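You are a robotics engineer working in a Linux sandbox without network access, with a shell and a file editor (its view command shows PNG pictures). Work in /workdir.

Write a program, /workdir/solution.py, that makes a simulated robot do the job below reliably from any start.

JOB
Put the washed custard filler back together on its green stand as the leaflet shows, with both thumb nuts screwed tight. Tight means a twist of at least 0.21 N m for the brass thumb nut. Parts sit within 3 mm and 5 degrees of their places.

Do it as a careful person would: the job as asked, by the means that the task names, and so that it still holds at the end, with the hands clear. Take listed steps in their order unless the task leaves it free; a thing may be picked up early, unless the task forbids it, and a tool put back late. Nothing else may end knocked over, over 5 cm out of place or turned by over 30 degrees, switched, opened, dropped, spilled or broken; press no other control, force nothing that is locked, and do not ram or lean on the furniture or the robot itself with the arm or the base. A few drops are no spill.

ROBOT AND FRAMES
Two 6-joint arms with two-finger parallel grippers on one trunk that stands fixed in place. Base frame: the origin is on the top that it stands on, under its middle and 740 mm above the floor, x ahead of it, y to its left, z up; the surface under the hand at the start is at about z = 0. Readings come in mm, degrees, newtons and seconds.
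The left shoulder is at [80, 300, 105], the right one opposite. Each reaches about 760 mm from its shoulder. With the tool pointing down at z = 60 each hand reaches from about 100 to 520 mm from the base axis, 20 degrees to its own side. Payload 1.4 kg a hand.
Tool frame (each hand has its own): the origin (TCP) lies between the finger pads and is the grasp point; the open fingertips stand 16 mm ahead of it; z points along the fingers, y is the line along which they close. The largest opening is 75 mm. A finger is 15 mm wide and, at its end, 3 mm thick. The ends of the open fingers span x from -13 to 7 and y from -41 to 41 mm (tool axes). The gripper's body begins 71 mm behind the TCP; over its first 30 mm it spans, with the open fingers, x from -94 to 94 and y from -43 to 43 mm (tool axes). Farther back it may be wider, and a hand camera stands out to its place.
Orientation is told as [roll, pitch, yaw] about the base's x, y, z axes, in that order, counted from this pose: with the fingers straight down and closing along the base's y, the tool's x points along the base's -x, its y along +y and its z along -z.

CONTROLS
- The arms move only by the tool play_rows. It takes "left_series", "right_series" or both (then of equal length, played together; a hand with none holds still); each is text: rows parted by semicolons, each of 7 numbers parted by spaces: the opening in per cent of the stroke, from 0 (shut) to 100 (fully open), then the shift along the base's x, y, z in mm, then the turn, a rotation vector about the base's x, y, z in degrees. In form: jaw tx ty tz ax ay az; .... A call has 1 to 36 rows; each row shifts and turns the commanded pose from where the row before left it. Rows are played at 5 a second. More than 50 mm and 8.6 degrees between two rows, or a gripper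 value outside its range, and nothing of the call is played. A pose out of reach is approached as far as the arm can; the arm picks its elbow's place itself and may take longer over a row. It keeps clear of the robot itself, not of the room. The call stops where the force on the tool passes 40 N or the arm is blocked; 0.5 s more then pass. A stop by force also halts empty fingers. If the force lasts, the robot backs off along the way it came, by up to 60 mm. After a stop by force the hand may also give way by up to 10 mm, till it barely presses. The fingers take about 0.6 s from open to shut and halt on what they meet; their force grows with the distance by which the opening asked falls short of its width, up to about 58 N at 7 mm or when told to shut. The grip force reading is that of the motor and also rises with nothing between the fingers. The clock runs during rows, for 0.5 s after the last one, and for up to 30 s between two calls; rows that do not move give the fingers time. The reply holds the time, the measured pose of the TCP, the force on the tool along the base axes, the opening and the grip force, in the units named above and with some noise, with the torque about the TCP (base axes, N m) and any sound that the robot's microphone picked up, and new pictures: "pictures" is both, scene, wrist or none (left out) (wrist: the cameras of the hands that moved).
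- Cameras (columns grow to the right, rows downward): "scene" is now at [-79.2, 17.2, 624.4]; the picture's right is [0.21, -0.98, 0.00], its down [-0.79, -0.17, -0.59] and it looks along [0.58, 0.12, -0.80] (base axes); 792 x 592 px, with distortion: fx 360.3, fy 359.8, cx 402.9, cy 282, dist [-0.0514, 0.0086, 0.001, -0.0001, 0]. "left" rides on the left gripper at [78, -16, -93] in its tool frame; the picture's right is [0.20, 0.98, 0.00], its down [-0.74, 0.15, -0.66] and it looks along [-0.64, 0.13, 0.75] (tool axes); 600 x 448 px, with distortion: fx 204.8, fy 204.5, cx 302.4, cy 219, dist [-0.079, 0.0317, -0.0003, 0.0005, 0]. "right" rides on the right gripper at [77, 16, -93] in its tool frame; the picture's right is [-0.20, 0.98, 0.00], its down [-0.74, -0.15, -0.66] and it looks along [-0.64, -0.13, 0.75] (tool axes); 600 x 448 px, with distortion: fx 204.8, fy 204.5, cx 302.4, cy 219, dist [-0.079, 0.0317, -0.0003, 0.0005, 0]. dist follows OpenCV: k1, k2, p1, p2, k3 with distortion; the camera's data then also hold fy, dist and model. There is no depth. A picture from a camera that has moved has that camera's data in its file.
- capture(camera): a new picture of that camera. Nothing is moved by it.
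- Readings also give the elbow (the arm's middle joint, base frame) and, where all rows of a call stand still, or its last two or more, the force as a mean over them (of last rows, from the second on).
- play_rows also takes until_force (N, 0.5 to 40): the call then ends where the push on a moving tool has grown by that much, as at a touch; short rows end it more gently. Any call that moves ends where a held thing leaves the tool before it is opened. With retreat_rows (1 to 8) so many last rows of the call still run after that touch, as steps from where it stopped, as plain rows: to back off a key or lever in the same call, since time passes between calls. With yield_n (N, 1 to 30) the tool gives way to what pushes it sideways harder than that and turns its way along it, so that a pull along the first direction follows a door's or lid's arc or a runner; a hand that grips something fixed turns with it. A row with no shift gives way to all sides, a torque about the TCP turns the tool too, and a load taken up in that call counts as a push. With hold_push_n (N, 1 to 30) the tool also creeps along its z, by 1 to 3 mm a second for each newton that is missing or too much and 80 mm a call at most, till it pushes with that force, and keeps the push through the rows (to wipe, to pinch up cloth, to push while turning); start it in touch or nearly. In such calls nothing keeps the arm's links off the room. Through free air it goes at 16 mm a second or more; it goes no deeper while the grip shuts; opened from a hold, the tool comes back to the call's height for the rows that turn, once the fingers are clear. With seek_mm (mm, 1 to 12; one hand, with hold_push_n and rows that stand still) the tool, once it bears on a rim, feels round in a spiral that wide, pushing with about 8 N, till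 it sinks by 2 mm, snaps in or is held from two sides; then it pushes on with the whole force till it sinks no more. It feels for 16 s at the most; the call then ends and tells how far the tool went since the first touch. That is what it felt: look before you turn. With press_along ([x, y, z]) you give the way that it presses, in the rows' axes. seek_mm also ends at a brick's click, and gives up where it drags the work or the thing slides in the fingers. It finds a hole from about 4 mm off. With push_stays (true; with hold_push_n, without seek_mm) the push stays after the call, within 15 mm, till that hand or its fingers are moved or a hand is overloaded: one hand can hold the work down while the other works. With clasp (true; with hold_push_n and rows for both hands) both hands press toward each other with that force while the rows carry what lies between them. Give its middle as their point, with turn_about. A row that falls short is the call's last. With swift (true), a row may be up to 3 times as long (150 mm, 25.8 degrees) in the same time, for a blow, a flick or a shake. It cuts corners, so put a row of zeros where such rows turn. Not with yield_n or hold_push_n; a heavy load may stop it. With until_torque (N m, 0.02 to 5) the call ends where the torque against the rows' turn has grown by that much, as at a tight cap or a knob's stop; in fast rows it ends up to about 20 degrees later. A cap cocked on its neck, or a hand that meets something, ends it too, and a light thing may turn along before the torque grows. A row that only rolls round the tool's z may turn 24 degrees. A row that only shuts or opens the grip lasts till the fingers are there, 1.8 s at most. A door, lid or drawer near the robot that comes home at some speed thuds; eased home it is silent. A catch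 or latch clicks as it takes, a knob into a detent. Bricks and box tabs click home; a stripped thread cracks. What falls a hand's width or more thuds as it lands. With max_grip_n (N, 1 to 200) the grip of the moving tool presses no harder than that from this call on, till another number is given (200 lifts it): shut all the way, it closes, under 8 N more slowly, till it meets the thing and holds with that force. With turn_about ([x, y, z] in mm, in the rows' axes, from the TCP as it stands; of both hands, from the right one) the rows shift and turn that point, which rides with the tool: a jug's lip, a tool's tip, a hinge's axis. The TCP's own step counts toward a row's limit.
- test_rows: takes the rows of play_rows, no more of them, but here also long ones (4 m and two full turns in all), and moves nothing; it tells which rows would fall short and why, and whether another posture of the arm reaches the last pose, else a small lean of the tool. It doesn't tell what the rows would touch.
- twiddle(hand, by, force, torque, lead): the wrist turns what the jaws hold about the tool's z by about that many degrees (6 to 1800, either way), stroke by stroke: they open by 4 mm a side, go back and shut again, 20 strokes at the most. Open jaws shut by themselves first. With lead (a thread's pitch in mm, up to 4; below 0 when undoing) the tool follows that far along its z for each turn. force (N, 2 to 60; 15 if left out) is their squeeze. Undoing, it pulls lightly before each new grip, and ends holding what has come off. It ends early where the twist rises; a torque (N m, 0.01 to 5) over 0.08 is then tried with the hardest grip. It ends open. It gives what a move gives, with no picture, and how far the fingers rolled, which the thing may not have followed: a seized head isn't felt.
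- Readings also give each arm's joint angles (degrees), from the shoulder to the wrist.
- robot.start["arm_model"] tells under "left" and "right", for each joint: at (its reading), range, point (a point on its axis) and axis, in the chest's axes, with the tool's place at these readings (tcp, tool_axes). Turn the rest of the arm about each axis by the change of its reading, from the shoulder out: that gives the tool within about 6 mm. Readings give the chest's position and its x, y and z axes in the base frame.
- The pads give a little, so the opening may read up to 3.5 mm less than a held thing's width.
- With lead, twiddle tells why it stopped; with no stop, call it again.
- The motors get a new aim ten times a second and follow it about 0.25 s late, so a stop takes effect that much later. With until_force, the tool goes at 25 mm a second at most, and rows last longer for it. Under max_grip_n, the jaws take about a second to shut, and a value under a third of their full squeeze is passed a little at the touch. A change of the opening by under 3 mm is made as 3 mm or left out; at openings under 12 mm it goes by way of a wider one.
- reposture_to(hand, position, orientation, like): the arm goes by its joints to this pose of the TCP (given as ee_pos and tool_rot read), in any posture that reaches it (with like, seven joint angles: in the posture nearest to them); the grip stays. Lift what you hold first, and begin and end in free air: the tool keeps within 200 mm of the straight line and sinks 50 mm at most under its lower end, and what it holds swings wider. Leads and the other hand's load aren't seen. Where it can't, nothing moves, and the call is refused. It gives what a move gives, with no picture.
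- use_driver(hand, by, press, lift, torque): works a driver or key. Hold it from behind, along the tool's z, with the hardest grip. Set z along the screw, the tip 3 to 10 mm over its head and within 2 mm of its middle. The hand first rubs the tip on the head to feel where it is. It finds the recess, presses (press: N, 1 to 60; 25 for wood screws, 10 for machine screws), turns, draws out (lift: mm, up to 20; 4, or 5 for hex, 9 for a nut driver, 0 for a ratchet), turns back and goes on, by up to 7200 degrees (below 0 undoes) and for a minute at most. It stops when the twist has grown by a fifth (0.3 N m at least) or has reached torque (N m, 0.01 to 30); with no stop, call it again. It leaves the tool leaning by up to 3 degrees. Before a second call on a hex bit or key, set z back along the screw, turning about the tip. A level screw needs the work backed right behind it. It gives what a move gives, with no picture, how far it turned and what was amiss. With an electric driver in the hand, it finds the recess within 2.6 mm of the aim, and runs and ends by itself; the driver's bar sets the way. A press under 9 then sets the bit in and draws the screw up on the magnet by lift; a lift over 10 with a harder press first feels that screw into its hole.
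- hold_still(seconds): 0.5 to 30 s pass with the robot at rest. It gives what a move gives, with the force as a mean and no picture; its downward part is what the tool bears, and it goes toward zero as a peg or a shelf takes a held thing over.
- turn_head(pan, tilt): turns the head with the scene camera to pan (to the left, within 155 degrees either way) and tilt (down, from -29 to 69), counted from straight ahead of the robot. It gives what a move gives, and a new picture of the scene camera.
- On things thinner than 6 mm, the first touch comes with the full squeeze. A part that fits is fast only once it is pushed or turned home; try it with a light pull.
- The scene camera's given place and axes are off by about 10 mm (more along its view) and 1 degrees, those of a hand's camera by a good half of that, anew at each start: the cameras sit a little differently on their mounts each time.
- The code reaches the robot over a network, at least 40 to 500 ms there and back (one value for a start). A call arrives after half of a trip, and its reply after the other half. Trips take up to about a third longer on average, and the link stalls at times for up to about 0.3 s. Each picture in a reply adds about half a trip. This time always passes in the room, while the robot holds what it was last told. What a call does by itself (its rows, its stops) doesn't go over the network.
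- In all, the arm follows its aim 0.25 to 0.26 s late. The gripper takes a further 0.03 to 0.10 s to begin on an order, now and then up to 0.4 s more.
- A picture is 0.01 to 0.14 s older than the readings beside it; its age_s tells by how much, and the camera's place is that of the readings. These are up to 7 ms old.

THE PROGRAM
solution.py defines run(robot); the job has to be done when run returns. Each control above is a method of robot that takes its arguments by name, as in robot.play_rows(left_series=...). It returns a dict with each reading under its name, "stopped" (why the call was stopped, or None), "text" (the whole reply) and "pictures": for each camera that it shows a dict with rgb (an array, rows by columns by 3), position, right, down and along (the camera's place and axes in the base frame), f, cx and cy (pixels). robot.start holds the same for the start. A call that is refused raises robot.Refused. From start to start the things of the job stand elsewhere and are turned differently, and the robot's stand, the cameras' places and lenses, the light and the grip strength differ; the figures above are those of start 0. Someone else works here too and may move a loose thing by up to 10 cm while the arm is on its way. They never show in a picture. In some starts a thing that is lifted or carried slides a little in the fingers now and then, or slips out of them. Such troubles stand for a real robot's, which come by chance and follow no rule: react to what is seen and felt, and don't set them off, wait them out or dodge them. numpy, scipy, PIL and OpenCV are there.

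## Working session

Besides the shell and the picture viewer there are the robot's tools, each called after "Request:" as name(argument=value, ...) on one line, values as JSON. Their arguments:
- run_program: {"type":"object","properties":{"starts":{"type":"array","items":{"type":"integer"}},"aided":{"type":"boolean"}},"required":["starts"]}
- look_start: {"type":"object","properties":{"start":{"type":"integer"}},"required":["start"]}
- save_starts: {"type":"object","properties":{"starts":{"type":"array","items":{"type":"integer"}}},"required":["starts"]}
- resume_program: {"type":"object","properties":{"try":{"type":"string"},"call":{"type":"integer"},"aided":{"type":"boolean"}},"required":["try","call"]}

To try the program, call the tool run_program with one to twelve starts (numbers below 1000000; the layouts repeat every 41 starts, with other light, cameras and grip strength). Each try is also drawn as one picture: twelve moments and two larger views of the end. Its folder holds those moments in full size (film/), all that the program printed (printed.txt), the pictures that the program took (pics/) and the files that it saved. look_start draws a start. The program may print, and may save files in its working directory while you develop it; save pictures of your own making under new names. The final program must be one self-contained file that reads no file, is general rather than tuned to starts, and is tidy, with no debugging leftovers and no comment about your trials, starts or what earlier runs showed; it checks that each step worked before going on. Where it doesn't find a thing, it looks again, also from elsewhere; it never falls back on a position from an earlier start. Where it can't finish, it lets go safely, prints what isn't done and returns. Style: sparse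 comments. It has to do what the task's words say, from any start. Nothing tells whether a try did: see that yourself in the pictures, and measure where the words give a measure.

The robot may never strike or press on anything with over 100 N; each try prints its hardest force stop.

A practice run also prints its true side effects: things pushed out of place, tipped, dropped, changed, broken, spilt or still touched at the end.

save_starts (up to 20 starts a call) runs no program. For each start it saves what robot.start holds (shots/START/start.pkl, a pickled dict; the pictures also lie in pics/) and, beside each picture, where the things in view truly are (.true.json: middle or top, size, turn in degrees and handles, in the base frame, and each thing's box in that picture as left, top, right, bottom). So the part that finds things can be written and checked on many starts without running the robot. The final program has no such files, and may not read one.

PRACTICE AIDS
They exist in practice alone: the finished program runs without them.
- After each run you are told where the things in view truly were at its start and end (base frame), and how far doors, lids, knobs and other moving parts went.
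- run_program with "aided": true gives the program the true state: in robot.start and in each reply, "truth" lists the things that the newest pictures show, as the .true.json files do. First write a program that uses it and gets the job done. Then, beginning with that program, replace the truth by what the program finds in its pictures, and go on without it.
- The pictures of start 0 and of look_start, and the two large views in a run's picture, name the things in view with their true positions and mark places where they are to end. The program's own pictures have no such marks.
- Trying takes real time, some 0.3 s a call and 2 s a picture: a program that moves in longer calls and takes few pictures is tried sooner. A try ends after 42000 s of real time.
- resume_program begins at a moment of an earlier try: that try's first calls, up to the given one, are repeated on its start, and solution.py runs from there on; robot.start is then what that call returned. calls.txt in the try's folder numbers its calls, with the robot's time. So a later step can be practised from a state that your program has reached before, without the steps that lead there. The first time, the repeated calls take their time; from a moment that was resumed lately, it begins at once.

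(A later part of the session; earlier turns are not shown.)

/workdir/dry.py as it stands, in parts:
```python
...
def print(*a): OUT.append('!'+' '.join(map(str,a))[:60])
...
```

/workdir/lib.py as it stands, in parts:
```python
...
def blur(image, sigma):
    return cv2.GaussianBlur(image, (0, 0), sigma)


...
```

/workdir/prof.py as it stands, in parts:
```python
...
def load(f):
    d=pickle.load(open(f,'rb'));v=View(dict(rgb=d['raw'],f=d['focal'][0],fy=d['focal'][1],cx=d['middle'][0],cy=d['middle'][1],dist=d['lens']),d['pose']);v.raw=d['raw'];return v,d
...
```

Request:
run_program(starts=[2062,2063,2064,2065,2066,2067,2068,2069,2070,2071,2072,2073])

```text
start 2062: the program ran to its end; ended at 1548 s after 661 calls; force stops 0; side effects: none; picture: runs/092_start2062/film.png
truly, at the start (base frame, mm): custard filler stand middle [351.0, 192.0, 84.0], turned -94.0 degrees; white nozzle middle [239.0, 449.0, 26.0], turned -95.0 degrees; white nozzle middle [191.0, 308.0, 26.0], turned 146.0 degrees; white nozzle middle [183.0, 113.0, 26.0], turned 99.0 degrees; blue gasket middle [305.0, -110.0, 18.0], turned -90.0 degrees; red valve middle [295.0, 570.0, 42.0], turned -90.0 degrees; red valve middle [295.0, 500.0, 42.0], turned -90.0 degrees; red valve middle [295.0, 430.0, 42.0], turned -90.0 degrees; amber barrel middle [86.0, 520.0, 31.0], turned 71.0 degrees; amber barrel middle [401.0, 436.0, 31.0], turned -168.0 degrees; amber barrel middle [556.0, 459.0, 31.0], turned -97.0 degrees; clamp plate middle [395.0, -110.0, 19.0], turned -90.0 degrees; wooden push bar middle [536.0, -156.0, 17.0], turned -55.0 degrees; black piston middle [239.0, 234.0, 44.0], turned 54.0 degrees; black piston middle [452.0, 69.0, 44.0], turned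 6.0 degrees; black piston middle [545.0, 283.0, 44.0], turned 39.0 degrees
truly, at the end (base frame, mm): custard filler stand middle [350.0, 192.0, 84.0], turned -94.0 degrees; blue gasket middle [351.0, 192.0, 82.0], turned -94.0 degrees; amber barrel middle [349.0, 192.0, 115.0], turned -38.0 degrees; amber barrel middle [355.0, 268.0, 115.0], turned 144.0 degrees; amber barrel middle [344.0, 117.0, 115.0], turned -160.0 degrees; clamp plate middle [350.0, 192.0, 149.0], turned -95.0 degrees; wooden push bar middle [350.0, 192.0, 197.0], turned 86.0 degrees; black piston middle [344.0, 117.0, 162.0], turned 6.0 degrees; black piston middle [355.0, 267.0, 162.0], turned 76.0 degrees; black piston middle [349.0, 192.0, 162.0], turned 21.0 degrees; brass thumb nut middle [360.0, 314.0, 160.0], turned -59.0 degrees; brass thumb nut middle [341.0, 70.0, 160.0], turned -110.0 degrees
The filler is together and both nuts are tight.

start 2063: the program ran to its end; ended at 1895 s after 758 calls; force stops 0; side effects: none; picture: runs/092_start2063/film.png
truly, at the start (base frame, mm): custard filler stand middle [248.0, 20.0, 84.0], turned 97.0 degrees; white nozzle middle [487.0, 134.0, 26.0], turned -140.0 degrees; white nozzle middle [400.0, 86.0, 26.0], turned 59.0 degrees; white nozzle middle [523.0, 287.0, 26.0], turned -31.0 degrees; blue gasket middle [255.0, -310.0, 18.0], turned -90.0 degrees; red valve middle [245.0, 370.0, 42.0], turned -90.0 degrees; red valve middle [245.0, 300.0, 42.0], turned -90.0 degrees; red valve middle [245.0, 230.0, 42.0], turned -90.0 degrees; amber barrel middle [247.0, 468.0, 31.0], turned 81.0 degrees; amber barrel middle [425.0, 411.0, 31.0], turned -80.0 degrees; amber barrel middle [157.0, 259.0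, 31.0], turned -53.0 degrees; clamp plate middle [345.0, -310.0, 19.0], turned -90.0 degrees; wooden push bar middle [490.0, -97.0, 25.0], turned -91.0 degrees; black piston middle [110.0, 129.0, 44.0], turned -35.0 degrees; black piston middle [422.0, -41.0, 44.0], turned -26.0 degrees; black piston middle [420.0, -160.0, 44.0], turned -40.0 degrees
truly, at the end (base frame, mm): custard filler stand middle [248.0, 20.0, 84.0], turned 97.0 degrees; blue gasket middle [248.0, 20.0, 82.0], turned -83.0 degrees; amber barrel middle [258.0, -55.0, 115.0], turned -47.0 degrees; amber barrel middle [247.0, 21.0, 115.0], turned -148.0 degrees; amber barrel middle [238.0, 95.0, 115.0], turned -122.0 degrees; clamp plate middle [248.0, 19.0, 149.0], turned -83.0 degrees; wooden push bar middle [248.0, 19.0, 197.0], turned -83.0 degrees; black piston middle [238.0, 95.0, 162.0], turned -57.0 degrees; black piston middle [247.0, 20.0, 162.0], turned -35.0 degrees; black piston middle [258.0, -56.0, 162.0], turned -2.0 degrees; brass thumb nut middle [232.0, 141.0, 160.0], turned -170.0 degrees; brass thumb nut middle [264.0, -101.0, 160.0], turned 66.0 degrees
the left hand has nowhere to look from
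the nozzle is not where it was
The filler is together and both nuts are tight.

start 2064: the program ran to its end; ended at 1640 s after 579 calls; force stops 0; side effects: none; picture: runs/092_start2064/film.png
truly, at the start (base frame, mm): custard filler stand middle [358.0, 87.0, 84.0], turned -91.0 degrees; white nozzle middle [124.0, 136.0, 26.0], turned 155.0 degrees; white nozzle middle [533.0, 522.0, 26.0], turned 40.0 degrees; blue gasket middle [305.0, -210.0, 18.0], turned -90.0 degrees; red valve middle [295.0, 470.0, 42.0], turned -90.0 degrees; red valve middle [295.0, 400.0, 42.0], turned -90.0 degrees; red valve middle [295.0, 330.0, 42.0], turned -90.0 degrees; amber barrel middle [598.0, 505.0, 31.0], turned 19.0 degrees; amber barrel middle [476.0, 319.0, 31.0], turned -30.0 degrees; amber barrel middle [403.0, 312.0, 31.0], turned 16.0 degrees; clamp plate middle [395.0, -210.0, 19.0], turned -90.0 degrees; wooden push bar middle [475.0, -210.0, 25.0], turned -90.0 degrees; black piston middle [170.0, 293.0, 44.0], turned -110.0 degrees; black piston middle [236.0, 179.0, 44.0], turned 174.0 degrees; black piston middle [578.0, -223.0, 44.0], turned -42.0 degrees; brass thumb nut middle [195.0, -28.0, 9.0], turned -7.0 degrees
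truly, at the end (base frame, mm): custard filler stand middle [358.0, 87.0, 84.0], turned -91.0 degrees; blue gasket middle [359.0, 87.0, 82.0], turned -91.0 degrees; amber barrel middle [357.0, 12.0, 115.0], turned -39.0 degrees; amber barrel middle [358.0, 87.0, 115.0], turned -62.0 degrees; amber barrel middle [358.0, 163.0, 115.0], turned -30.0 degrees; clamp plate middle [359.0, 87.0, 149.0], turned -91.0 degrees; wooden push bar middle [358.0, 88.0, 197.0], turned -91.0 degrees; black piston middle [359.0, 164.0, 162.0], turned -171.0 degrees; black piston middle [357.0, 88.0, 162.0], turned 160.0 degrees; black piston middle [357.0, 11.0, 162.0], turned -12.0 degrees; brass thumb nut middle [360.0, 209.0, 160.0], turned -35.0 degrees; brass thumb nut middle [357.0, -35.0, 160.0], turned 84.0 degrees
The filler is together and both nuts are tight.

start 2065: the program ran to its end; ended at 1544 s after 606 calls; force stops 0; side effects: none; picture: runs/092_start2065/film.png
truly, at the start (base frame, mm): custard filler stand middle [420.0, 101.0, 84.0], turned 71.0 degrees; white nozzle middle [90.0, 154.0, 26.0], turned -92.0 degrees; white nozzle middle [471.0, 501.0, 26.0], turned -136.0 degrees; white nozzle middle [136.0, 421.0, 26.0], turned 133.0 degrees; blue gasket middle [305.0, -210.0, 18.0], turned -90.0 degrees; red valve middle [295.0, 470.0, 42.0], turned -90.0 degrees; red valve middle [295.0, 400.0, 42.0], turned -90.0 degrees; red valve middle [295.0, 330.0, 42.0], turned -90.0 degrees; amber barrel middle [240.0, 372.0, 31.0], turned 168.0 degrees; amber barrel middle [427.0, 316.0, 31.0], turned -91.0 degrees; amber barrel middle [505.0, 431.0, 31.0], turned 133.0 degrees; clamp plate middle [395.0, -210.0, 19.0], turned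 -90.0 degrees; wooden push bar middle [576.0, -159.0, 18.0], turned 175.0 degrees; black piston middle [508.0, 301.0, 44.0], turned 20.0 degrees; black piston middle [235.0, 25.0, 44.0], turned 11.0 degrees; black piston middle [479.0, -223.0, 44.0], turned 169.0 degrees
truly, at the end (base frame, mm): custard filler stand middle [420.0, 101.0, 84.0], turned 71.0 degrees; blue gasket middle [420.0, 101.0, 82.0], turned -109.0 degrees; amber barrel middle [420.0, 101.0, 115.0], turned 164.0 degrees; amber barrel middle [397.0, 29.0, 115.0], turned -156.0 degrees; amber barrel middle [445.0, 171.0, 115.0], turned 143.0 degrees; clamp plate middle [420.0, 100.0, 149.0], turned -109.0 degrees; wooden push bar middle [421.0, 100.0, 197.0], turned -110.0 degrees; black piston middle [420.0, 100.0, 162.0], turned -14.0 degrees; black piston middle [445.0, 171.0, 162.0], turned 53.0 degrees; black piston middle [396.0, 28.0, 162.0], turned -165.0 degrees; brass thumb nut middle [460.0, 216.0, 160.0], turned -164.0 degrees; brass thumb nut middle [381.0, -15.0, 160.0], turned -61.0 degrees
The filler is together and both nuts are tight.

start 2066: the program ran to its end; ended at 1883 s after 608 calls; force stops 0; side effects: none; picture: runs/092_start2066/film.png
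truly, at the start (base frame, mm): custard filler stand middle [344.0, 213.0, 84.0], turned -99.0 degrees; white nozzle middle [429.0, 536.0, 26.0], turned -78.0 degrees; white nozzle middle [236.0, 534.0, 26.0], turned -13.0 degrees; white nozzle middle [223.0, 176.0, 26.0], turned 83.0 degrees; blue gasket middle [305.0, -110.0, 18.0], turned -90.0 degrees; red valve middle [295.0, 570.0, 42.0], turned -90.0 degrees; red valve middle [295.0, 500.0, 42.0], turned -90.0 degrees; red valve middle [295.0, 430.0, 42.0], turned -90.0 degrees; amber barrel middle [464.0, 371.0, 31.0], turned 164.0 degrees; amber barrel middle [507.0, 560.0, 31.0], turned -20.0 degrees; amber barrel middle [544.0, 386.0, 31.0], turned 3.0 degrees; clamp plate middle [395.0, -110.0, 19.0], turned -90.0 degrees; wooden push bar middle [212.0, -37.0, 9.0], turned -76.0 degrees; black piston middle [124.0, 462.0, 44.0], turned -158.0 degrees; black piston middle [162.0, 110.0, 44.0], turned 23.0 degrees; black piston middle [468.0, 267.0, 44.0], turned 63.0 degrees
truly, at the end (base frame, mm): custard filler stand middle [344.0, 213.0, 84.0], turned -99.0 degrees; blue gasket middle [344.0, 213.0, 82.0], turned -99.0 degrees; amber barrel middle [344.0, 213.0, 115.0], turned 169.0 degrees; amber barrel middle [356.0, 287.0, 115.0], turned -15.0 degrees; amber barrel middle [331.0, 138.0, 115.0], turned -67.0 degrees; clamp plate middle [344.0, 213.0, 149.0], turned -99.0 degrees; wooden push bar middle [343.0, 213.0, 197.0], turned -99.0 degrees; black piston middle [343.0, 213.0, 162.0], turned 73.0 degrees; black piston middle [355.0, 288.0, 163.0], turned 59.0 degrees; black piston middle [330.0, 138.0, 162.0], turned -22.0 degrees; brass thumb nut middle [364.0, 333.0, 160.0], turned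 27.0 degrees; brass thumb nut middle [324.0, 93.0, 160.0], turned 40.0 degrees
the nozzle is not where it was
The filler is together and both nuts are tight.

start 2067: the program ran to its end; ended at 1528 s after 611 calls; force stops 0; side effects: none; picture: runs/092_start2067/film.png
truly, at the start (base frame, mm): custard filler stand middle [361.0, -107.0, 84.0], turned -87.0 degrees; white nozzle middle [614.0, 206.0, 26.0], turned -69.0 degrees; white nozzle middle [223.0, -14.0, 26.0], turned -93.0 degrees; white nozzle middle [207.0, -99.0, 26.0], turned 46.0 degrees; blue gasket middle [305.0, -410.0, 18.0], turned -90.0 degrees; red valve middle [295.0, 270.0, 42.0], turned -90.0 degrees; red valve middle [295.0, 200.0, 42.0], turned -90.0 degrees; red valve middle [295.0, 130.0, 42.0], turned -90.0 degrees; amber barrel middle [437.0, 352.0, 31.0], turned -78.0 degrees; amber barrel middle [525.0, 101.0, 31.0], turned 148.0 degrees; amber barrel middle [514.0, 203.0, 31.0], turned 155.0 degrees; clamp plate middle [395.0, -410.0, 19.0], turned -90.0 degrees; wooden push bar middle [463.0, -301.0, 19.0], turned -83.0 degrees; black piston middle [378.0, 79.0, 44.0], turned -90.0 degrees; black piston middle [545.0, -180.0, 44.0], turned 116.0 degrees; black piston middle [194.0, -338.0, 44.0], turned 159.0 degrees
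truly, at the end (base frame, mm): custard filler stand middle [361.0, -107.0, 84.0], turned -87.0 degrees; blue gasket middle [361.0, -107.0, 82.0], turned 93.0 degrees; amber barrel middle [357.0, -30.0, 115.0], turned -150.0 degrees; amber barrel middle [365.0, -183.0, 115.0], turned 121.0 degrees; amber barrel middle [360.0, -106.0, 115.0], turned 112.0 degrees; clamp plate middle [360.0, -107.0, 149.0], turned 93.0 degrees; wooden push bar middle [360.0, -106.0, 197.0], turned 93.0 degrees; black piston middle [357.0, -30.0, 163.0], turned -41.0 degrees; black piston middle [360.0, -106.0, 162.0], turned 167.0 degrees; black piston middle [364.0, -183.0, 163.0], turned 131.0 degrees; brass thumb nut middle [367.0, -229.0, 160.0], turned -39.0 degrees; brass thumb nut middle [354.0, 15.0, 160.0], turned 80.0 degrees
The filler is together and both nuts are tight.

start 2068: the program ran to its end; ended at 1630 s after 611 calls; force stops 0; side effects: none; picture: runs/092_start2068/film.png
truly, at the start (base frame, mm): custard filler stand middle [352.0, 84.0, 84.0], turned -89.0 degrees; white nozzle middle [275.0, 263.0, 26.0], turned -100.0 degrees; white nozzle middle [286.0, 553.0, 26.0], turned 116.0 degrees; white nozzle middle [224.0, 144.0, 26.0], turned -53.0 degrees; blue gasket middle [305.0, -210.0, 18.0], turned -90.0 degrees; red valve middle [295.0, 470.0, 42.0], turned -90.0 degrees; red valve middle [295.0, 400.0, 42.0], turned -90.0 degrees; red valve middle [295.0, 330.0, 42.0], turned -90.0 degrees; amber barrel middle [452.0, 370.0, 31.0], turned -64.0 degrees; amber barrel middle [170.0, 218.0, 31.0], turned 137.0 degrees; amber barrel middle [459.0, 138.0, 31.0], turned -176.0 degrees; clamp plate middle [395.0, -210.0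, 19.0], turned -90.0 degrees; wooden push bar middle [516.0, -288.0, 9.0], turned -130.0 degrees; black piston middle [488.0, 220.0, 44.0], turned 29.0 degrees; black piston middle [509.0, 292.0, 44.0], turned -90.0 degrees; black piston middle [470.0, 0.0, 44.0], turned -67.0 degrees
truly, at the end (base frame, mm): custard filler stand middle [352.0, 84.0, 84.0], turned -89.0 degrees; blue gasket middle [352.0, 83.0, 82.0], turned -89.0 degrees; amber barrel middle [353.0, 8.0, 115.0], turned -138.0 degrees; amber barrel middle [351.0, 84.0, 115.0], turned 108.0 degrees; amber barrel middle [351.0, 160.0, 115.0], turned 141.0 degrees; clamp plate middle [352.0, 84.0, 149.0], turned -89.0 degrees; wooden push bar middle [351.0, 83.0, 197.0], turned -90.0 degrees; black piston middle [351.0, 84.0, 162.0], turned 30.0 degrees; black piston middle [351.0, 160.0, 162.0], turned -119.0 degrees; black piston middle [353.0, 8.0, 162.0], turned -81.0 degrees; brass thumb nut middle [350.0, 206.0, 160.0], turned 88.0 degrees; brass thumb nut middle [354.0, -38.0, 160.0], turned -8.0 degrees
the nut is not in the fingers
The filler is together and both nuts are tight.

start 2069: the program ran to its end; ended at 2268 s after 1017 calls; force stops 0; side effects: none; picture: runs/092_start2069/film.png
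truly, at the start (base frame, mm): custard filler stand middle [298.0, -38.0, 84.0], turned 93.0 degrees; white nozzle middle [464.0, 424.0, 26.0], turned -157.0 degrees; white nozzle middle [166.0, -20.0, 26.0], turned -78.0 degrees; white nozzle middle [595.0, 287.0, 26.0], turned -98.0 degrees; blue gasket middle [255.0, -360.0, 18.0], turned -90.0 degrees; red valve middle [245.0, 320.0, 42.0], turned -90.0 degrees; red valve middle [245.0, 250.0, 42.0], turned -90.0 degrees; red valve middle [245.0, 180.0, 42.0], turned -90.0 degrees; amber barrel middle [238.0, 405.0, 31.0], turned 138.0 degrees; amber barrel middle [376.0, 396.0, 31.0], turned 140.0 degrees; amber barrel middle [489.0, 252.0, 31.0], turned 117.0 degrees; clamp plate middle [345.0, -360.0, 19.0], turned -90.0 degrees; wooden push bar middle [468.0, -285.0, 14.0], turned -82.0 degrees; black piston middle [405.0, 28.0, 44.0], turned -23.0 degrees; black piston middle [142.0, -107.0, 44.0], turned 174.0 degrees; black piston middle [433.0, 148.0, 44.0], turned -4.0 degrees
truly, at the end (base frame, mm): custard filler stand middle [298.0, -38.0, 84.0], turned 93.0 degrees; blue gasket middle [298.0, -39.0, 82.0], turned 94.0 degrees; amber barrel middle [293.0, 37.0, 115.0], turned 96.0 degrees; amber barrel middle [302.0, -113.0, 115.0], turned 75.0 degrees; amber barrel middle [298.0, -38.0, 115.0], turned 59.0 degrees; clamp plate middle [298.0, -38.0, 149.0], turned 93.0 degrees; wooden push bar middle [298.0, -39.0, 197.0], turned -87.0 degrees; black piston middle [302.0, -114.0, 162.0], turned -80.0 degrees; black piston middle [298.0, -38.0, 162.0], turned -167.0 degrees; black piston middle [293.0, 37.0, 162.0], turned -31.0 degrees; brass thumb nut middle [306.0, -160.0, 160.0], turned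 82.0 degrees; brass thumb nut middle [291.0, 83.0, 160.0], turned -104.0 degrees
the nut is not in the fingers
the bar is not in the fingers
The filler is together and both nuts are tight.

start 2070: the program ran to its end; ended at 1465 s after 564 calls; force stops 0; side effects: none; picture: runs/092_start2070/film.png
truly, at the start (base frame, mm): custard filler stand middle [361.0, 24.0, 84.0], turned -89.0 degrees; white nozzle middle [253.0, 20.0, 26.0], turned -20.0 degrees; white nozzle middle [355.0, 422.0, 26.0], turned 145.0 degrees; white nozzle middle [482.0, -1.0, 26.0], turned -3.0 degrees; blue gasket middle [305.0, -310.0, 18.0], turned -90.0 degrees; red valve middle [295.0, 370.0, 42.0], turned -90.0 degrees; red valve middle [295.0, 300.0, 42.0], turned -90.0 degrees; red valve middle [295.0, 230.0, 42.0], turned -90.0 degrees; amber barrel middle [452.0, 343.0, 31.0], turned -45.0 degrees; amber barrel middle [471.0, -97.0, 31.0], turned -101.0 degrees; amber barrel middle [492.0, 99.0, 31.0], turned -101.0 degrees; clamp plate middle [395.0, -310.0, 19.0], turned -90.0 degrees; wooden push bar middle [566.0, -301.0, 9.0], turned 13.0 degrees; black piston middle [205.0, 238.0, 44.0], turned -91.0 degrees; black piston middle [160.0, 57.0, 44.0], turned -160.0 degrees; black piston middle [543.0, -106.0, 44.0], turned 29.0 degrees
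truly, at the end (base frame, mm): custard filler stand middle [361.0, 24.0, 84.0], turned -89.0 degrees; blue gasket middle [361.0, 24.0, 82.0], turned 91.0 degrees; amber barrel middle [359.0, 101.0, 115.0], turned -88.0 degrees; amber barrel middle [362.0, -51.0, 115.0], turned -69.0 degrees; amber barrel middle [361.0, 24.0, 115.0], turned -100.0 degrees; clamp plate middle [361.0, 24.0, 149.0], turned 91.0 degrees; wooden push bar middle [361.0, 25.0, 197.0], turned 91.0 degrees; black piston middle [359.0, 101.0, 162.0], turned -134.0 degrees; black piston middle [361.0, 24.0, 162.0], turned 171.0 degrees; black piston middle [362.0, -52.0, 162.0], turned 30.0 degrees; brass thumb nut middle [358.0, 146.0, 160.0], turned -165.0 degrees; brass thumb nut middle [364.0, -98.0, 160.0], turned -39.0 degrees
The filler is together and both nuts are tight.

start 2071: the program ran to its end; ended at 1860 s after 909 calls; force stops 1, the hardest at 40 N; side effects: none; picture: runs/092_start2071/film.png
truly, at the start (base frame, mm): custard filler stand middle [347.0, 14.0, 84.0], turned -90.0 degrees; white nozzle middle [380.0, 473.0, 26.0], turned 16.0 degrees; white nozzle middle [120.0, 136.0, 26.0], turned -97.0 degrees; white nozzle middle [538.0, 247.0, 26.0], turned -145.0 degrees; blue gasket middle [305.0, -310.0, 18.0], turned -90.0 degrees; red valve middle [295.0, 370.0, 42.0], turned -90.0 degrees; red valve middle [295.0, 300.0, 42.0], turned -90.0 degrees; red valve middle [295.0, 230.0, 42.0], turned -90.0 degrees; amber barrel middle [237.0, 229.0, 31.0], turned 116.0 degrees; amber barrel middle [527.0, 347.0, 31.0], turned 170.0 degrees; amber barrel middle [203.0, 101.0, 31.0], turned -25.0 degrees; clamp plate middle [395.0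, -310.0, 19.0], turned -90.0 degrees; wooden push bar middle [558.0, -343.0, 9.0], turned 80.0 degrees; black piston middle [447.0, 133.0, 44.0], turned 12.0 degrees; black piston middle [508.0, -147.0, 44.0], turned -99.0 degrees; black piston middle [410.0, 292.0, 44.0], turned 71.0 degrees
truly, at the end (base frame, mm): custard filler stand middle [347.0, 14.0, 84.0], turned -90.0 degrees; blue gasket middle [347.0, 14.0, 82.0], turned -90.0 degrees; amber barrel middle [346.0, 89.0, 115.0], turned 71.0 degrees; amber barrel middle [346.0, 14.0, 115.0], turned 124.0 degrees; amber barrel middle [347.0, -62.0, 115.0], turned -56.0 degrees; clamp plate middle [347.0, 14.0, 149.0], turned -90.0 degrees; wooden push bar middle [347.0, 14.0, 197.0], turned 90.0 degrees; black piston middle [346.0, 14.0, 162.0], turned 42.0 degrees; black piston middle [347.0, -63.0, 162.0], turned -69.0 degrees; black piston middle [347.0, 90.0, 162.0], turned 45.0 degrees; brass thumb nut middle [347.0, 136.0, 160.0], turned 116.0 degrees; brass thumb nut middle [348.0, -108.0, 160.0], turned 176.0 degrees
the nozzle is not where it was
the nozzle cannot be taken as planned
the right arm was stopped: it fell short
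The filler is together and both nuts are tight.

start 2072: the program ran to its end; ended at 1539 s after 557 calls; force stops 0; side effects: none; picture: runs/092_start2072/film.png
truly, at the start (base frame, mm): custard filler stand middle [375.0, 202.0, 84.0], turned -88.0 degrees; white nozzle middle [175.0, 315.0, 26.0], turned 73.0 degrees; white nozzle middle [190.0, 519.0, 26.0], turned -27.0 degrees; white nozzle middle [541.0, 568.0, 26.0], turned 64.0 degrees; blue gasket middle [305.0, -110.0, 18.0], turned -90.0 degrees; red valve middle [295.0, 570.0, 42.0], turned -90.0 degrees; red valve middle [295.0, 500.0, 42.0], turned -90.0 degrees; red valve middle [295.0, 430.0, 42.0], turned -90.0 degrees; amber barrel middle [516.0, 384.0, 31.0], turned -22.0 degrees; amber barrel middle [139.0, 405.0, 31.0], turned 166.0 degrees; amber barrel middle [357.0, 684.0, 31.0], turned -48.0 degrees; clamp plate middle [395.0, -110.0, 19.0], turned -90.0 degrees; wooden push bar middle [518.0, -149.0, 16.0], turned -118.0 degrees; black piston middle [482.0, 469.0, 44.0], turned -150.0 degrees; black piston middle [490.0, 233.0, 44.0], turned 168.0 degrees; black piston middle [276.0, 298.0, 44.0], turned 3.0 degrees
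truly, at the end (base frame, mm): custard filler stand middle [375.0, 202.0, 84.0], turned -88.0 degrees; blue gasket middle [375.0, 201.0, 82.0], turned -88.0 degrees; amber barrel middle [374.0, 202.0, 115.0], turned -50.0 degrees; amber barrel middle [372.0, 278.0, 115.0], turned 48.0 degrees; amber barrel middle [377.0, 125.0, 115.0], turned -166.0 degrees; clamp plate middle [375.0, 202.0, 149.0], turned -88.0 degrees; wooden push bar middle [374.0, 201.0, 197.0], turned -88.0 degrees; black piston middle [377.0, 125.0, 162.0], turned 167.0 degrees; black piston middle [372.0, 277.0, 163.0], turned -115.0 degrees; black piston middle [374.0, 202.0, 163.0], turned -40.0 degrees; brass thumb nut middle [370.0, 324.0, 160.0], turned -133.0 degrees; brass thumb nut middle [379.0, 80.0, 160.0], turned 56.0 degrees
The filler is together and both nuts are tight.

start 2073: the program ran to its end; ended at 1644 s after 668 calls; force stops 0; side effects: none; picture: runs/092_start2073/film.png
truly, at the start (base frame, mm): custard filler stand middle [372.0, -113.0, 84.0], turned -90.0 degrees; white nozzle middle [193.0, 43.0, 26.0], turned -152.0 degrees; white nozzle middle [441.0, 198.0, 26.0], turned 18.0 degrees; white nozzle middle [81.0, 2.0, 26.0], turned -125.0 degrees; blue gasket middle [305.0, -410.0, 18.0], turned -90.0 degrees; red valve middle [295.0, 270.0, 42.0], turned -90.0 degrees; red valve middle [295.0, 200.0, 42.0], turned -90.0 degrees; red valve middle [295.0, 130.0, 42.0], turned -90.0 degrees; amber barrel middle [288.0, 362.0, 31.0], turned 28.0 degrees; amber barrel middle [256.0, -89.0, 31.0], turned -6.0 degrees; amber barrel middle [522.0, -183.0, 31.0], turned -95.0 degrees; clamp plate middle [395.0, -410.0, 19.0],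 turned -90.0 degrees; wooden push bar middle [525.0, -415.0, 16.0], turned -106.0 degrees; black piston middle [402.0, 129.0, 44.0], turned 153.0 degrees; black piston middle [498.0, -38.0, 44.0], turned 30.0 degrees; black piston middle [484.0, 39.0, 44.0], turned -100.0 degrees
truly, at the end (base frame, mm): custard filler stand middle [372.0, -113.0, 84.0], turned -90.0 degrees; blue gasket middle [372.0, -113.0, 82.0], turned 90.0 degrees; amber barrel middle [371.0, -38.0, 115.0], turned -62.0 degrees; amber barrel middle [372.0, -189.0, 115.0], turned -6.0 degrees; amber barrel middle [372.0, -114.0, 115.0], turned -79.0 degrees; clamp plate middle [372.0, -114.0, 149.0], turned 90.0 degrees; wooden push bar middle [371.0, -113.0, 197.0], turned 90.0 degrees; black piston middle [371.0, -114.0, 162.0], turned 138.0 degrees; black piston middle [371.0, -189.0, 162.0], turned -30.0 degrees; black piston middle [371.0, -37.0, 162.0], turned -115.0 degrees; brass thumb nut middle [372.0, 9.0, 160.0], turned -173.0 degrees; brass thumb nut middle [372.0, -235.0, 160.0], turned -108.0 degrees
the right arm was stopped: it fell short
The filler is together and both nuts are tight.
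```

```bash
cd /workdir; cmp solution.py final_092.py && echo unchanged; ls runs/092_start2071 runs/092_start2071/film; grep -v "s play_rows$\|s test_rows$\|s turn_head$" runs/092_start2071/calls.txt | head; grep -v "s play_rows$\|s test_rows$\|s turn_head$" runs/092_start2073/calls.txt | head; python - <<'E'
import cv2,glob,json,numpy as np
S={2062:(350,192),2063:(248,20),2064:(358,87),2065:(420,101),2066:(344,213),2067:(361,-107),2068:(352,84),2069:(298,-38),2070:(361,24),2071:(347,14),2072:(375,202),2073:(372,-113)}
I=[]
for s,(x,y) in S.items():
    f=sorted(glob.glob(f'/workdir/runs/092_start{s}/pics/*_scene.png'),key=lambda f:int(f.split('/')[-1].split('_')[0]))[-1]
    j=json.load(open(f[:-4]+'.json')); im=cv2.imread(f)
    d=np.array([x,y,100.])-j['position']; u=j['cx']+j['f']*(d@j['right'])/(d@j['along']); v=j['cy']+j['f']*(d@j['down'])/(d@j['along'])
    im=cv2.copyMakeBorder(im,200,200,200,200,0); u=int(u)+200; v=int(v)+200
    c=cv2.resize(im[v-85:v+85,u-120:u+120],None,fx=2,fy=2,interpolation=cv2.INTER_CUBIC); cv2.putText(c,str(s),(5,20),0,.7,(0,255,0),2); I.append(c)
cv2.imwrite('/tmp/m.png',np.vstack([np.hstack(I[k:k+3]) for k in range(0,12,3)]))
E
```

```text
unchanged
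runs/092_start2071:
calls.txt
film
film.png
pics
printed.txt
solution.py

runs/092_start2071/film:
00_0s.png
01_75s.png
02_123s.png
03_206s.png
04_328s.png
05_490s.png
06_673s.png
07_931s.png
08_1149s.png
09_1420s.png
10_1659s.png
11_1860s.png
```

View /tmp/m.png

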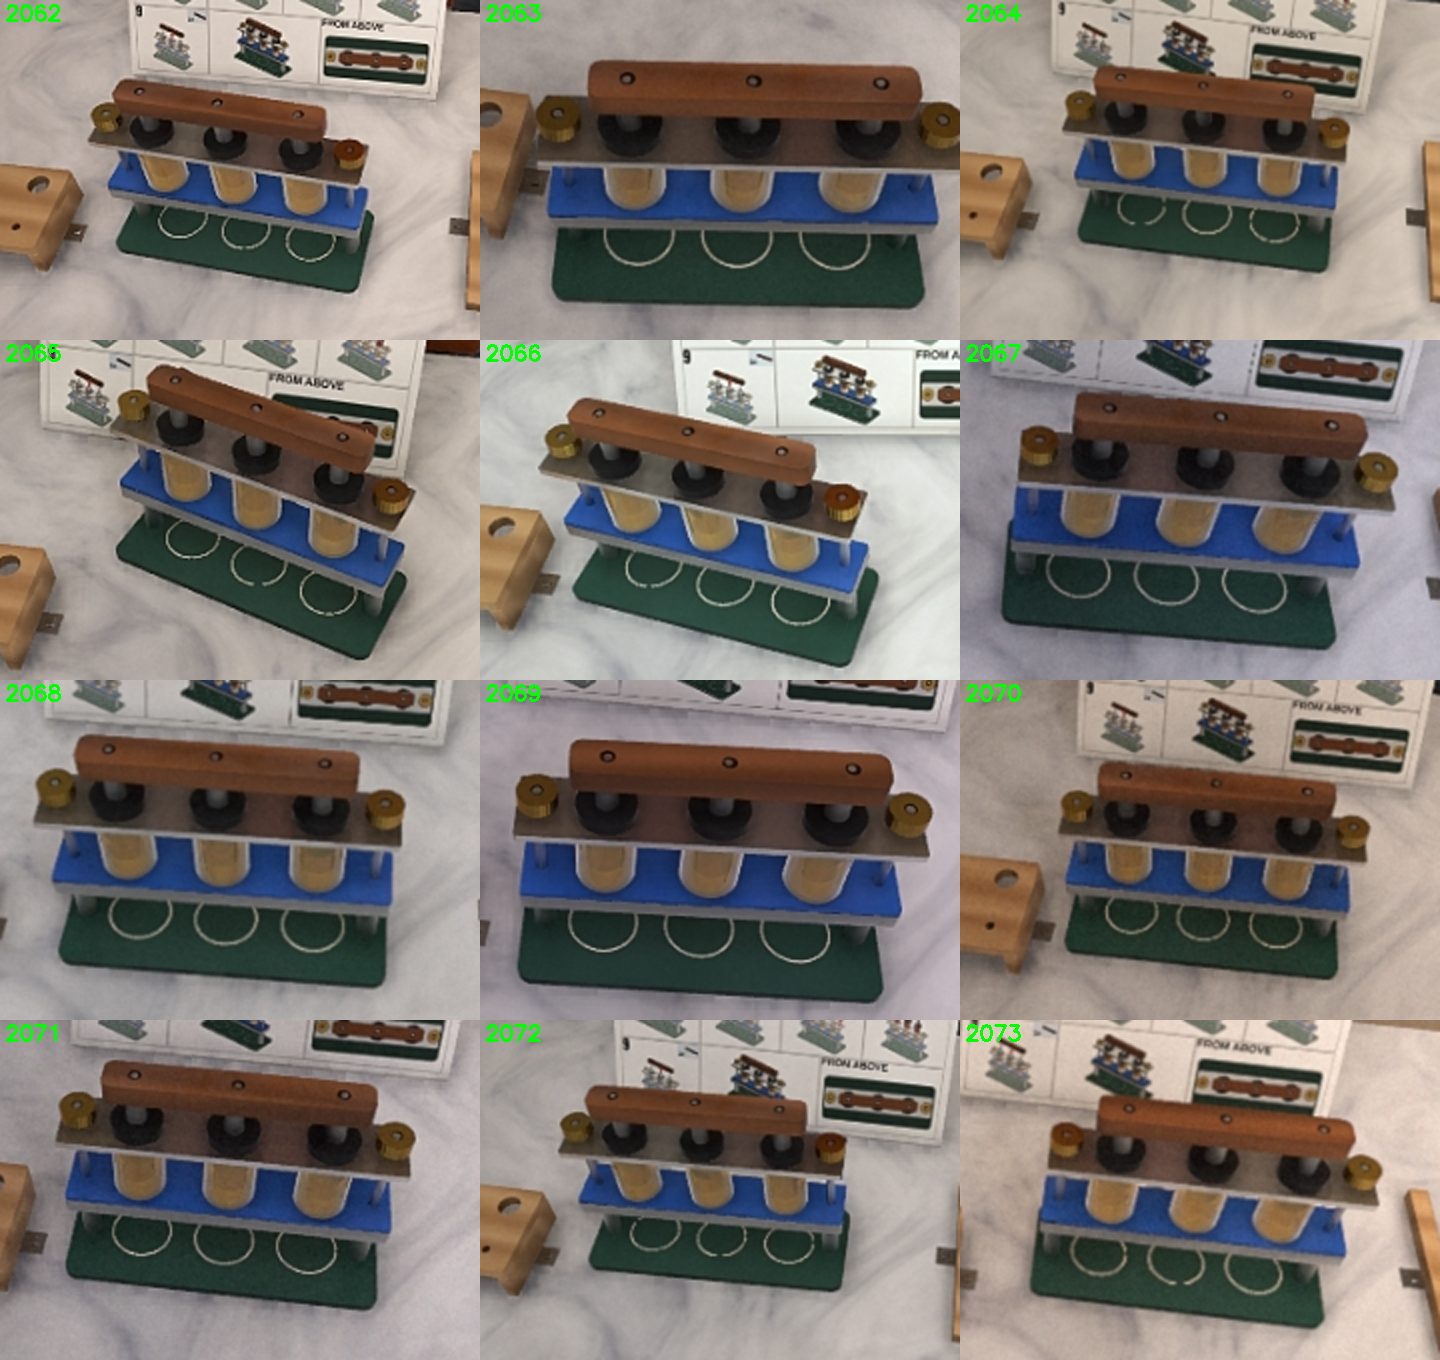

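View /workdir/runs/092_start2071/film.png

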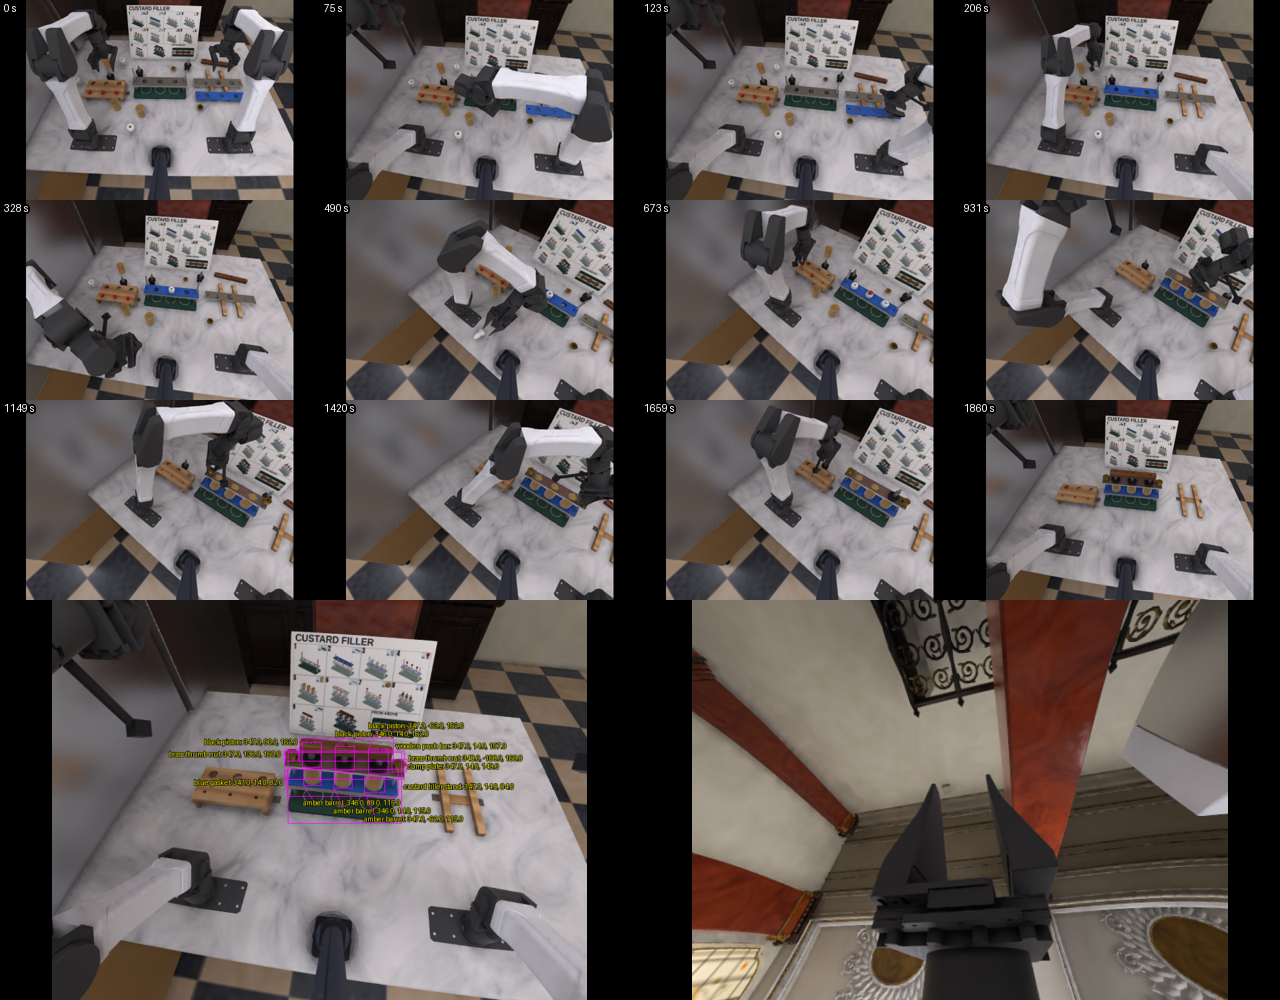

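```bash
cd /workdir && python - <<'E'
import cv2,glob,json,numpy as np
S={2062:(350,192),2063:(248,20),2064:(358,87),2065:(420,101),2066:(344,213),2067:(361,-107),2068:(352,84),2069:(298,-38),2070:(361,24),2071:(347,14),2072:(375,202),2073:(372,-113)}
I=[]
for s,(x,y) in S.items():
    best=(-1,None)
    for f in glob.glob(f'/workdir/runs/092_start{s}/pics/*.png'):
        j=json.load(open(f[:-4]+'.json'))
        if np.linalg.norm(np.array([x,y,100.])-j['position'])>420: continue
        im=cv2.imread(f); b,g,r=cv2.split(im.astype(np.float32)+4)
        blue=((b>1.6*r)&(b>70)).astype(np.uint8)
        if blue.sum()<800: continue
        near=cv2.dilate(blue,np.ones((61,61),np.uint8))
        white=cv2.dilate(((im.min(2)>150)).astype(np.uint8),np.ones((13,13),np.uint8))
        red=((r>2.4*g)&(r>2.4*b)&(r>110)&(abs(np.log(g/b))<.3)).astype(np.uint8)
        n,l,st,c=cv2.connectedComponentsWithStats(cv2.morphologyEx(red,cv2.MORPH_CLOSE,np.ones((9,9),np.uint8)))
        a=sorted((st[k,4] for k in range(1,n) if near[int(c[k,1]),int(c[k,0])] and (white[l==k]).mean()>.2),reverse=True)
        if len(a)>=3 and a[2]>best[0]: best=(a[2],f)
    print(s,best)
    if best[1] is None: I.append(np.zeros((358,480,3),np.uint8)); continue
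    c=cv2.resize(cv2.imread(best[1]),(480,358)); cv2.putText(c,f'{s} '+best[1].split('/')[-1],(5,20),0,.6,(0,255,0),2); I.append(c)
cv2.imwrite('/tmp/m.png',np.vstack([np.hstack(I[k:k+3]) for k in range(0,12,3)]))
E
```

```text
2062 (np.int32(232), '/workdir/runs/092_start2062/pics/194_left.png')
2063 (-1, None)
2064 (np.int32(6), '/workdir/runs/092_start2064/pics/277_right.png')
2065 (-1, None)
2066 (np.int32(411), '/workdir/runs/092_start2066/pics/196_left.png')
2067 (np.int32(443), '/workdir/runs/092_start2067/pics/167_right.png')
2068 (-1, None)
2069 (np.int32(3), '/workdir/runs/092_start2069/pics/000_right.png')
2070 (-1, None)
2071 (np.int32(2), '/workdir/runs/092_start2071/pics/902_left.png')
2072 (np.int32(436), '/workdir/runs/092_start2072/pics/184_left.png')
2073 (-1, None)
```

View /tmp/m.png

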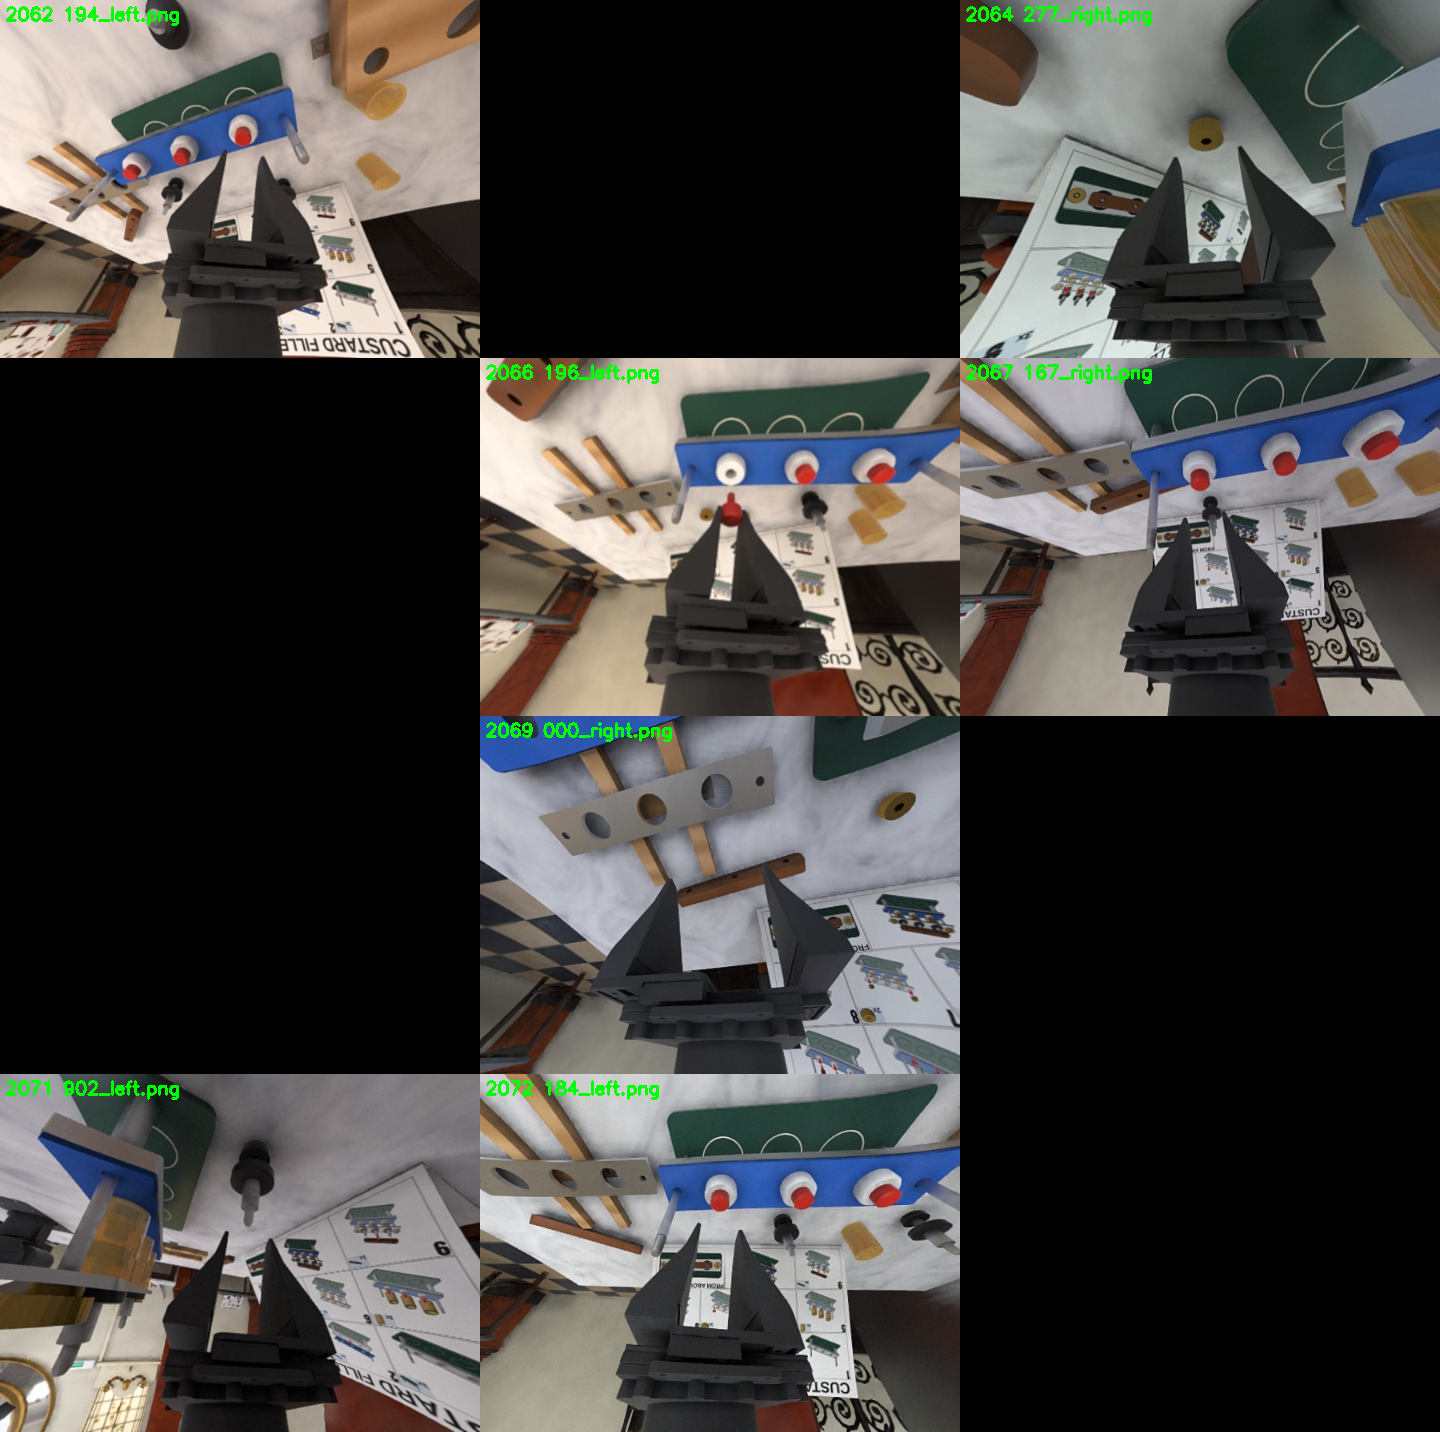

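```bash
cd /workdir && python - <<'E'
import cv2,glob,json,numpy as np
I=[]
for s in range(2062,2074):
    hits=[]
    fs=sorted(glob.glob(f'/workdir/runs/092_start{s}/pics/*t.png'),key=lambda f:int(f.split('/')[-1].split('_')[0]))
    for f in fs:
        im=cv2.imread(f); b,g,r=cv2.split(cv2.blur(im,(3,3)).astype(np.float32)+4)
        blue=((b>1.6*r)&(b>60)).astype(np.uint8)
        if blue.sum()<1500: continue
        n,l,st,c=cv2.connectedComponentsWithStats(blue)
        P=np.argwhere(np.isin(l,[k for k in range(1,n) if st[k,4]>400]))[:,::-1]
        if not len(P): continue
        near=np.zeros_like(blue); cv2.fillConvexPoly(near,cv2.convexHull(P.astype(np.int32)),1); near=cv2.dilate(near,np.ones((13,13),np.uint8))
        red=((r>2*g)&(r>1.9*b)&(r>75)&(abs(np.log(g/b))<.3)).astype(np.uint8)
        n,l,st,c=cv2.connectedComponentsWithStats(cv2.morphologyEx(red,cv2.MORPH_CLOSE,np.ones((7,7),np.uint8)))
        a=[k for k in range(1,n) if near[int(c[k,1]),int(c[k,0])] and 80<st[k,4]<3000]
        if len(a)>=3: hits.append(f)
    print(s,[h.split('/')[-1] for h in hits])
    if not hits: I.append(np.zeros((270,480,3),np.uint8)); continue
    c=cv2.resize(cv2.imread(hits[-1]),(480,358))[:270].copy(); cv2.putText(c,f'{s} '+hits[-1].split('/')[-1],(5,20),0,.6,(0,255,0),2); I.append(c)
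cv2.imwrite('/tmp/m.png',np.vstack([np.hstack(I[k:k+3]) for k in range(0,12,3)]))
E
```

```text
2062 ['194_left.png', '206_left.png']
2063 []
2064 ['199_left.png']
2065 ['229_left.png']
2066 ['203_left.png', '212_left.png']
2067 ['167_right.png', '178_left.png']
2068 []
2069 []
2070 []
2071 ['498_right.png']
2072 ['184_left.png', '195_left.png']
2073 ['266_right.png', '277_right.png']
```

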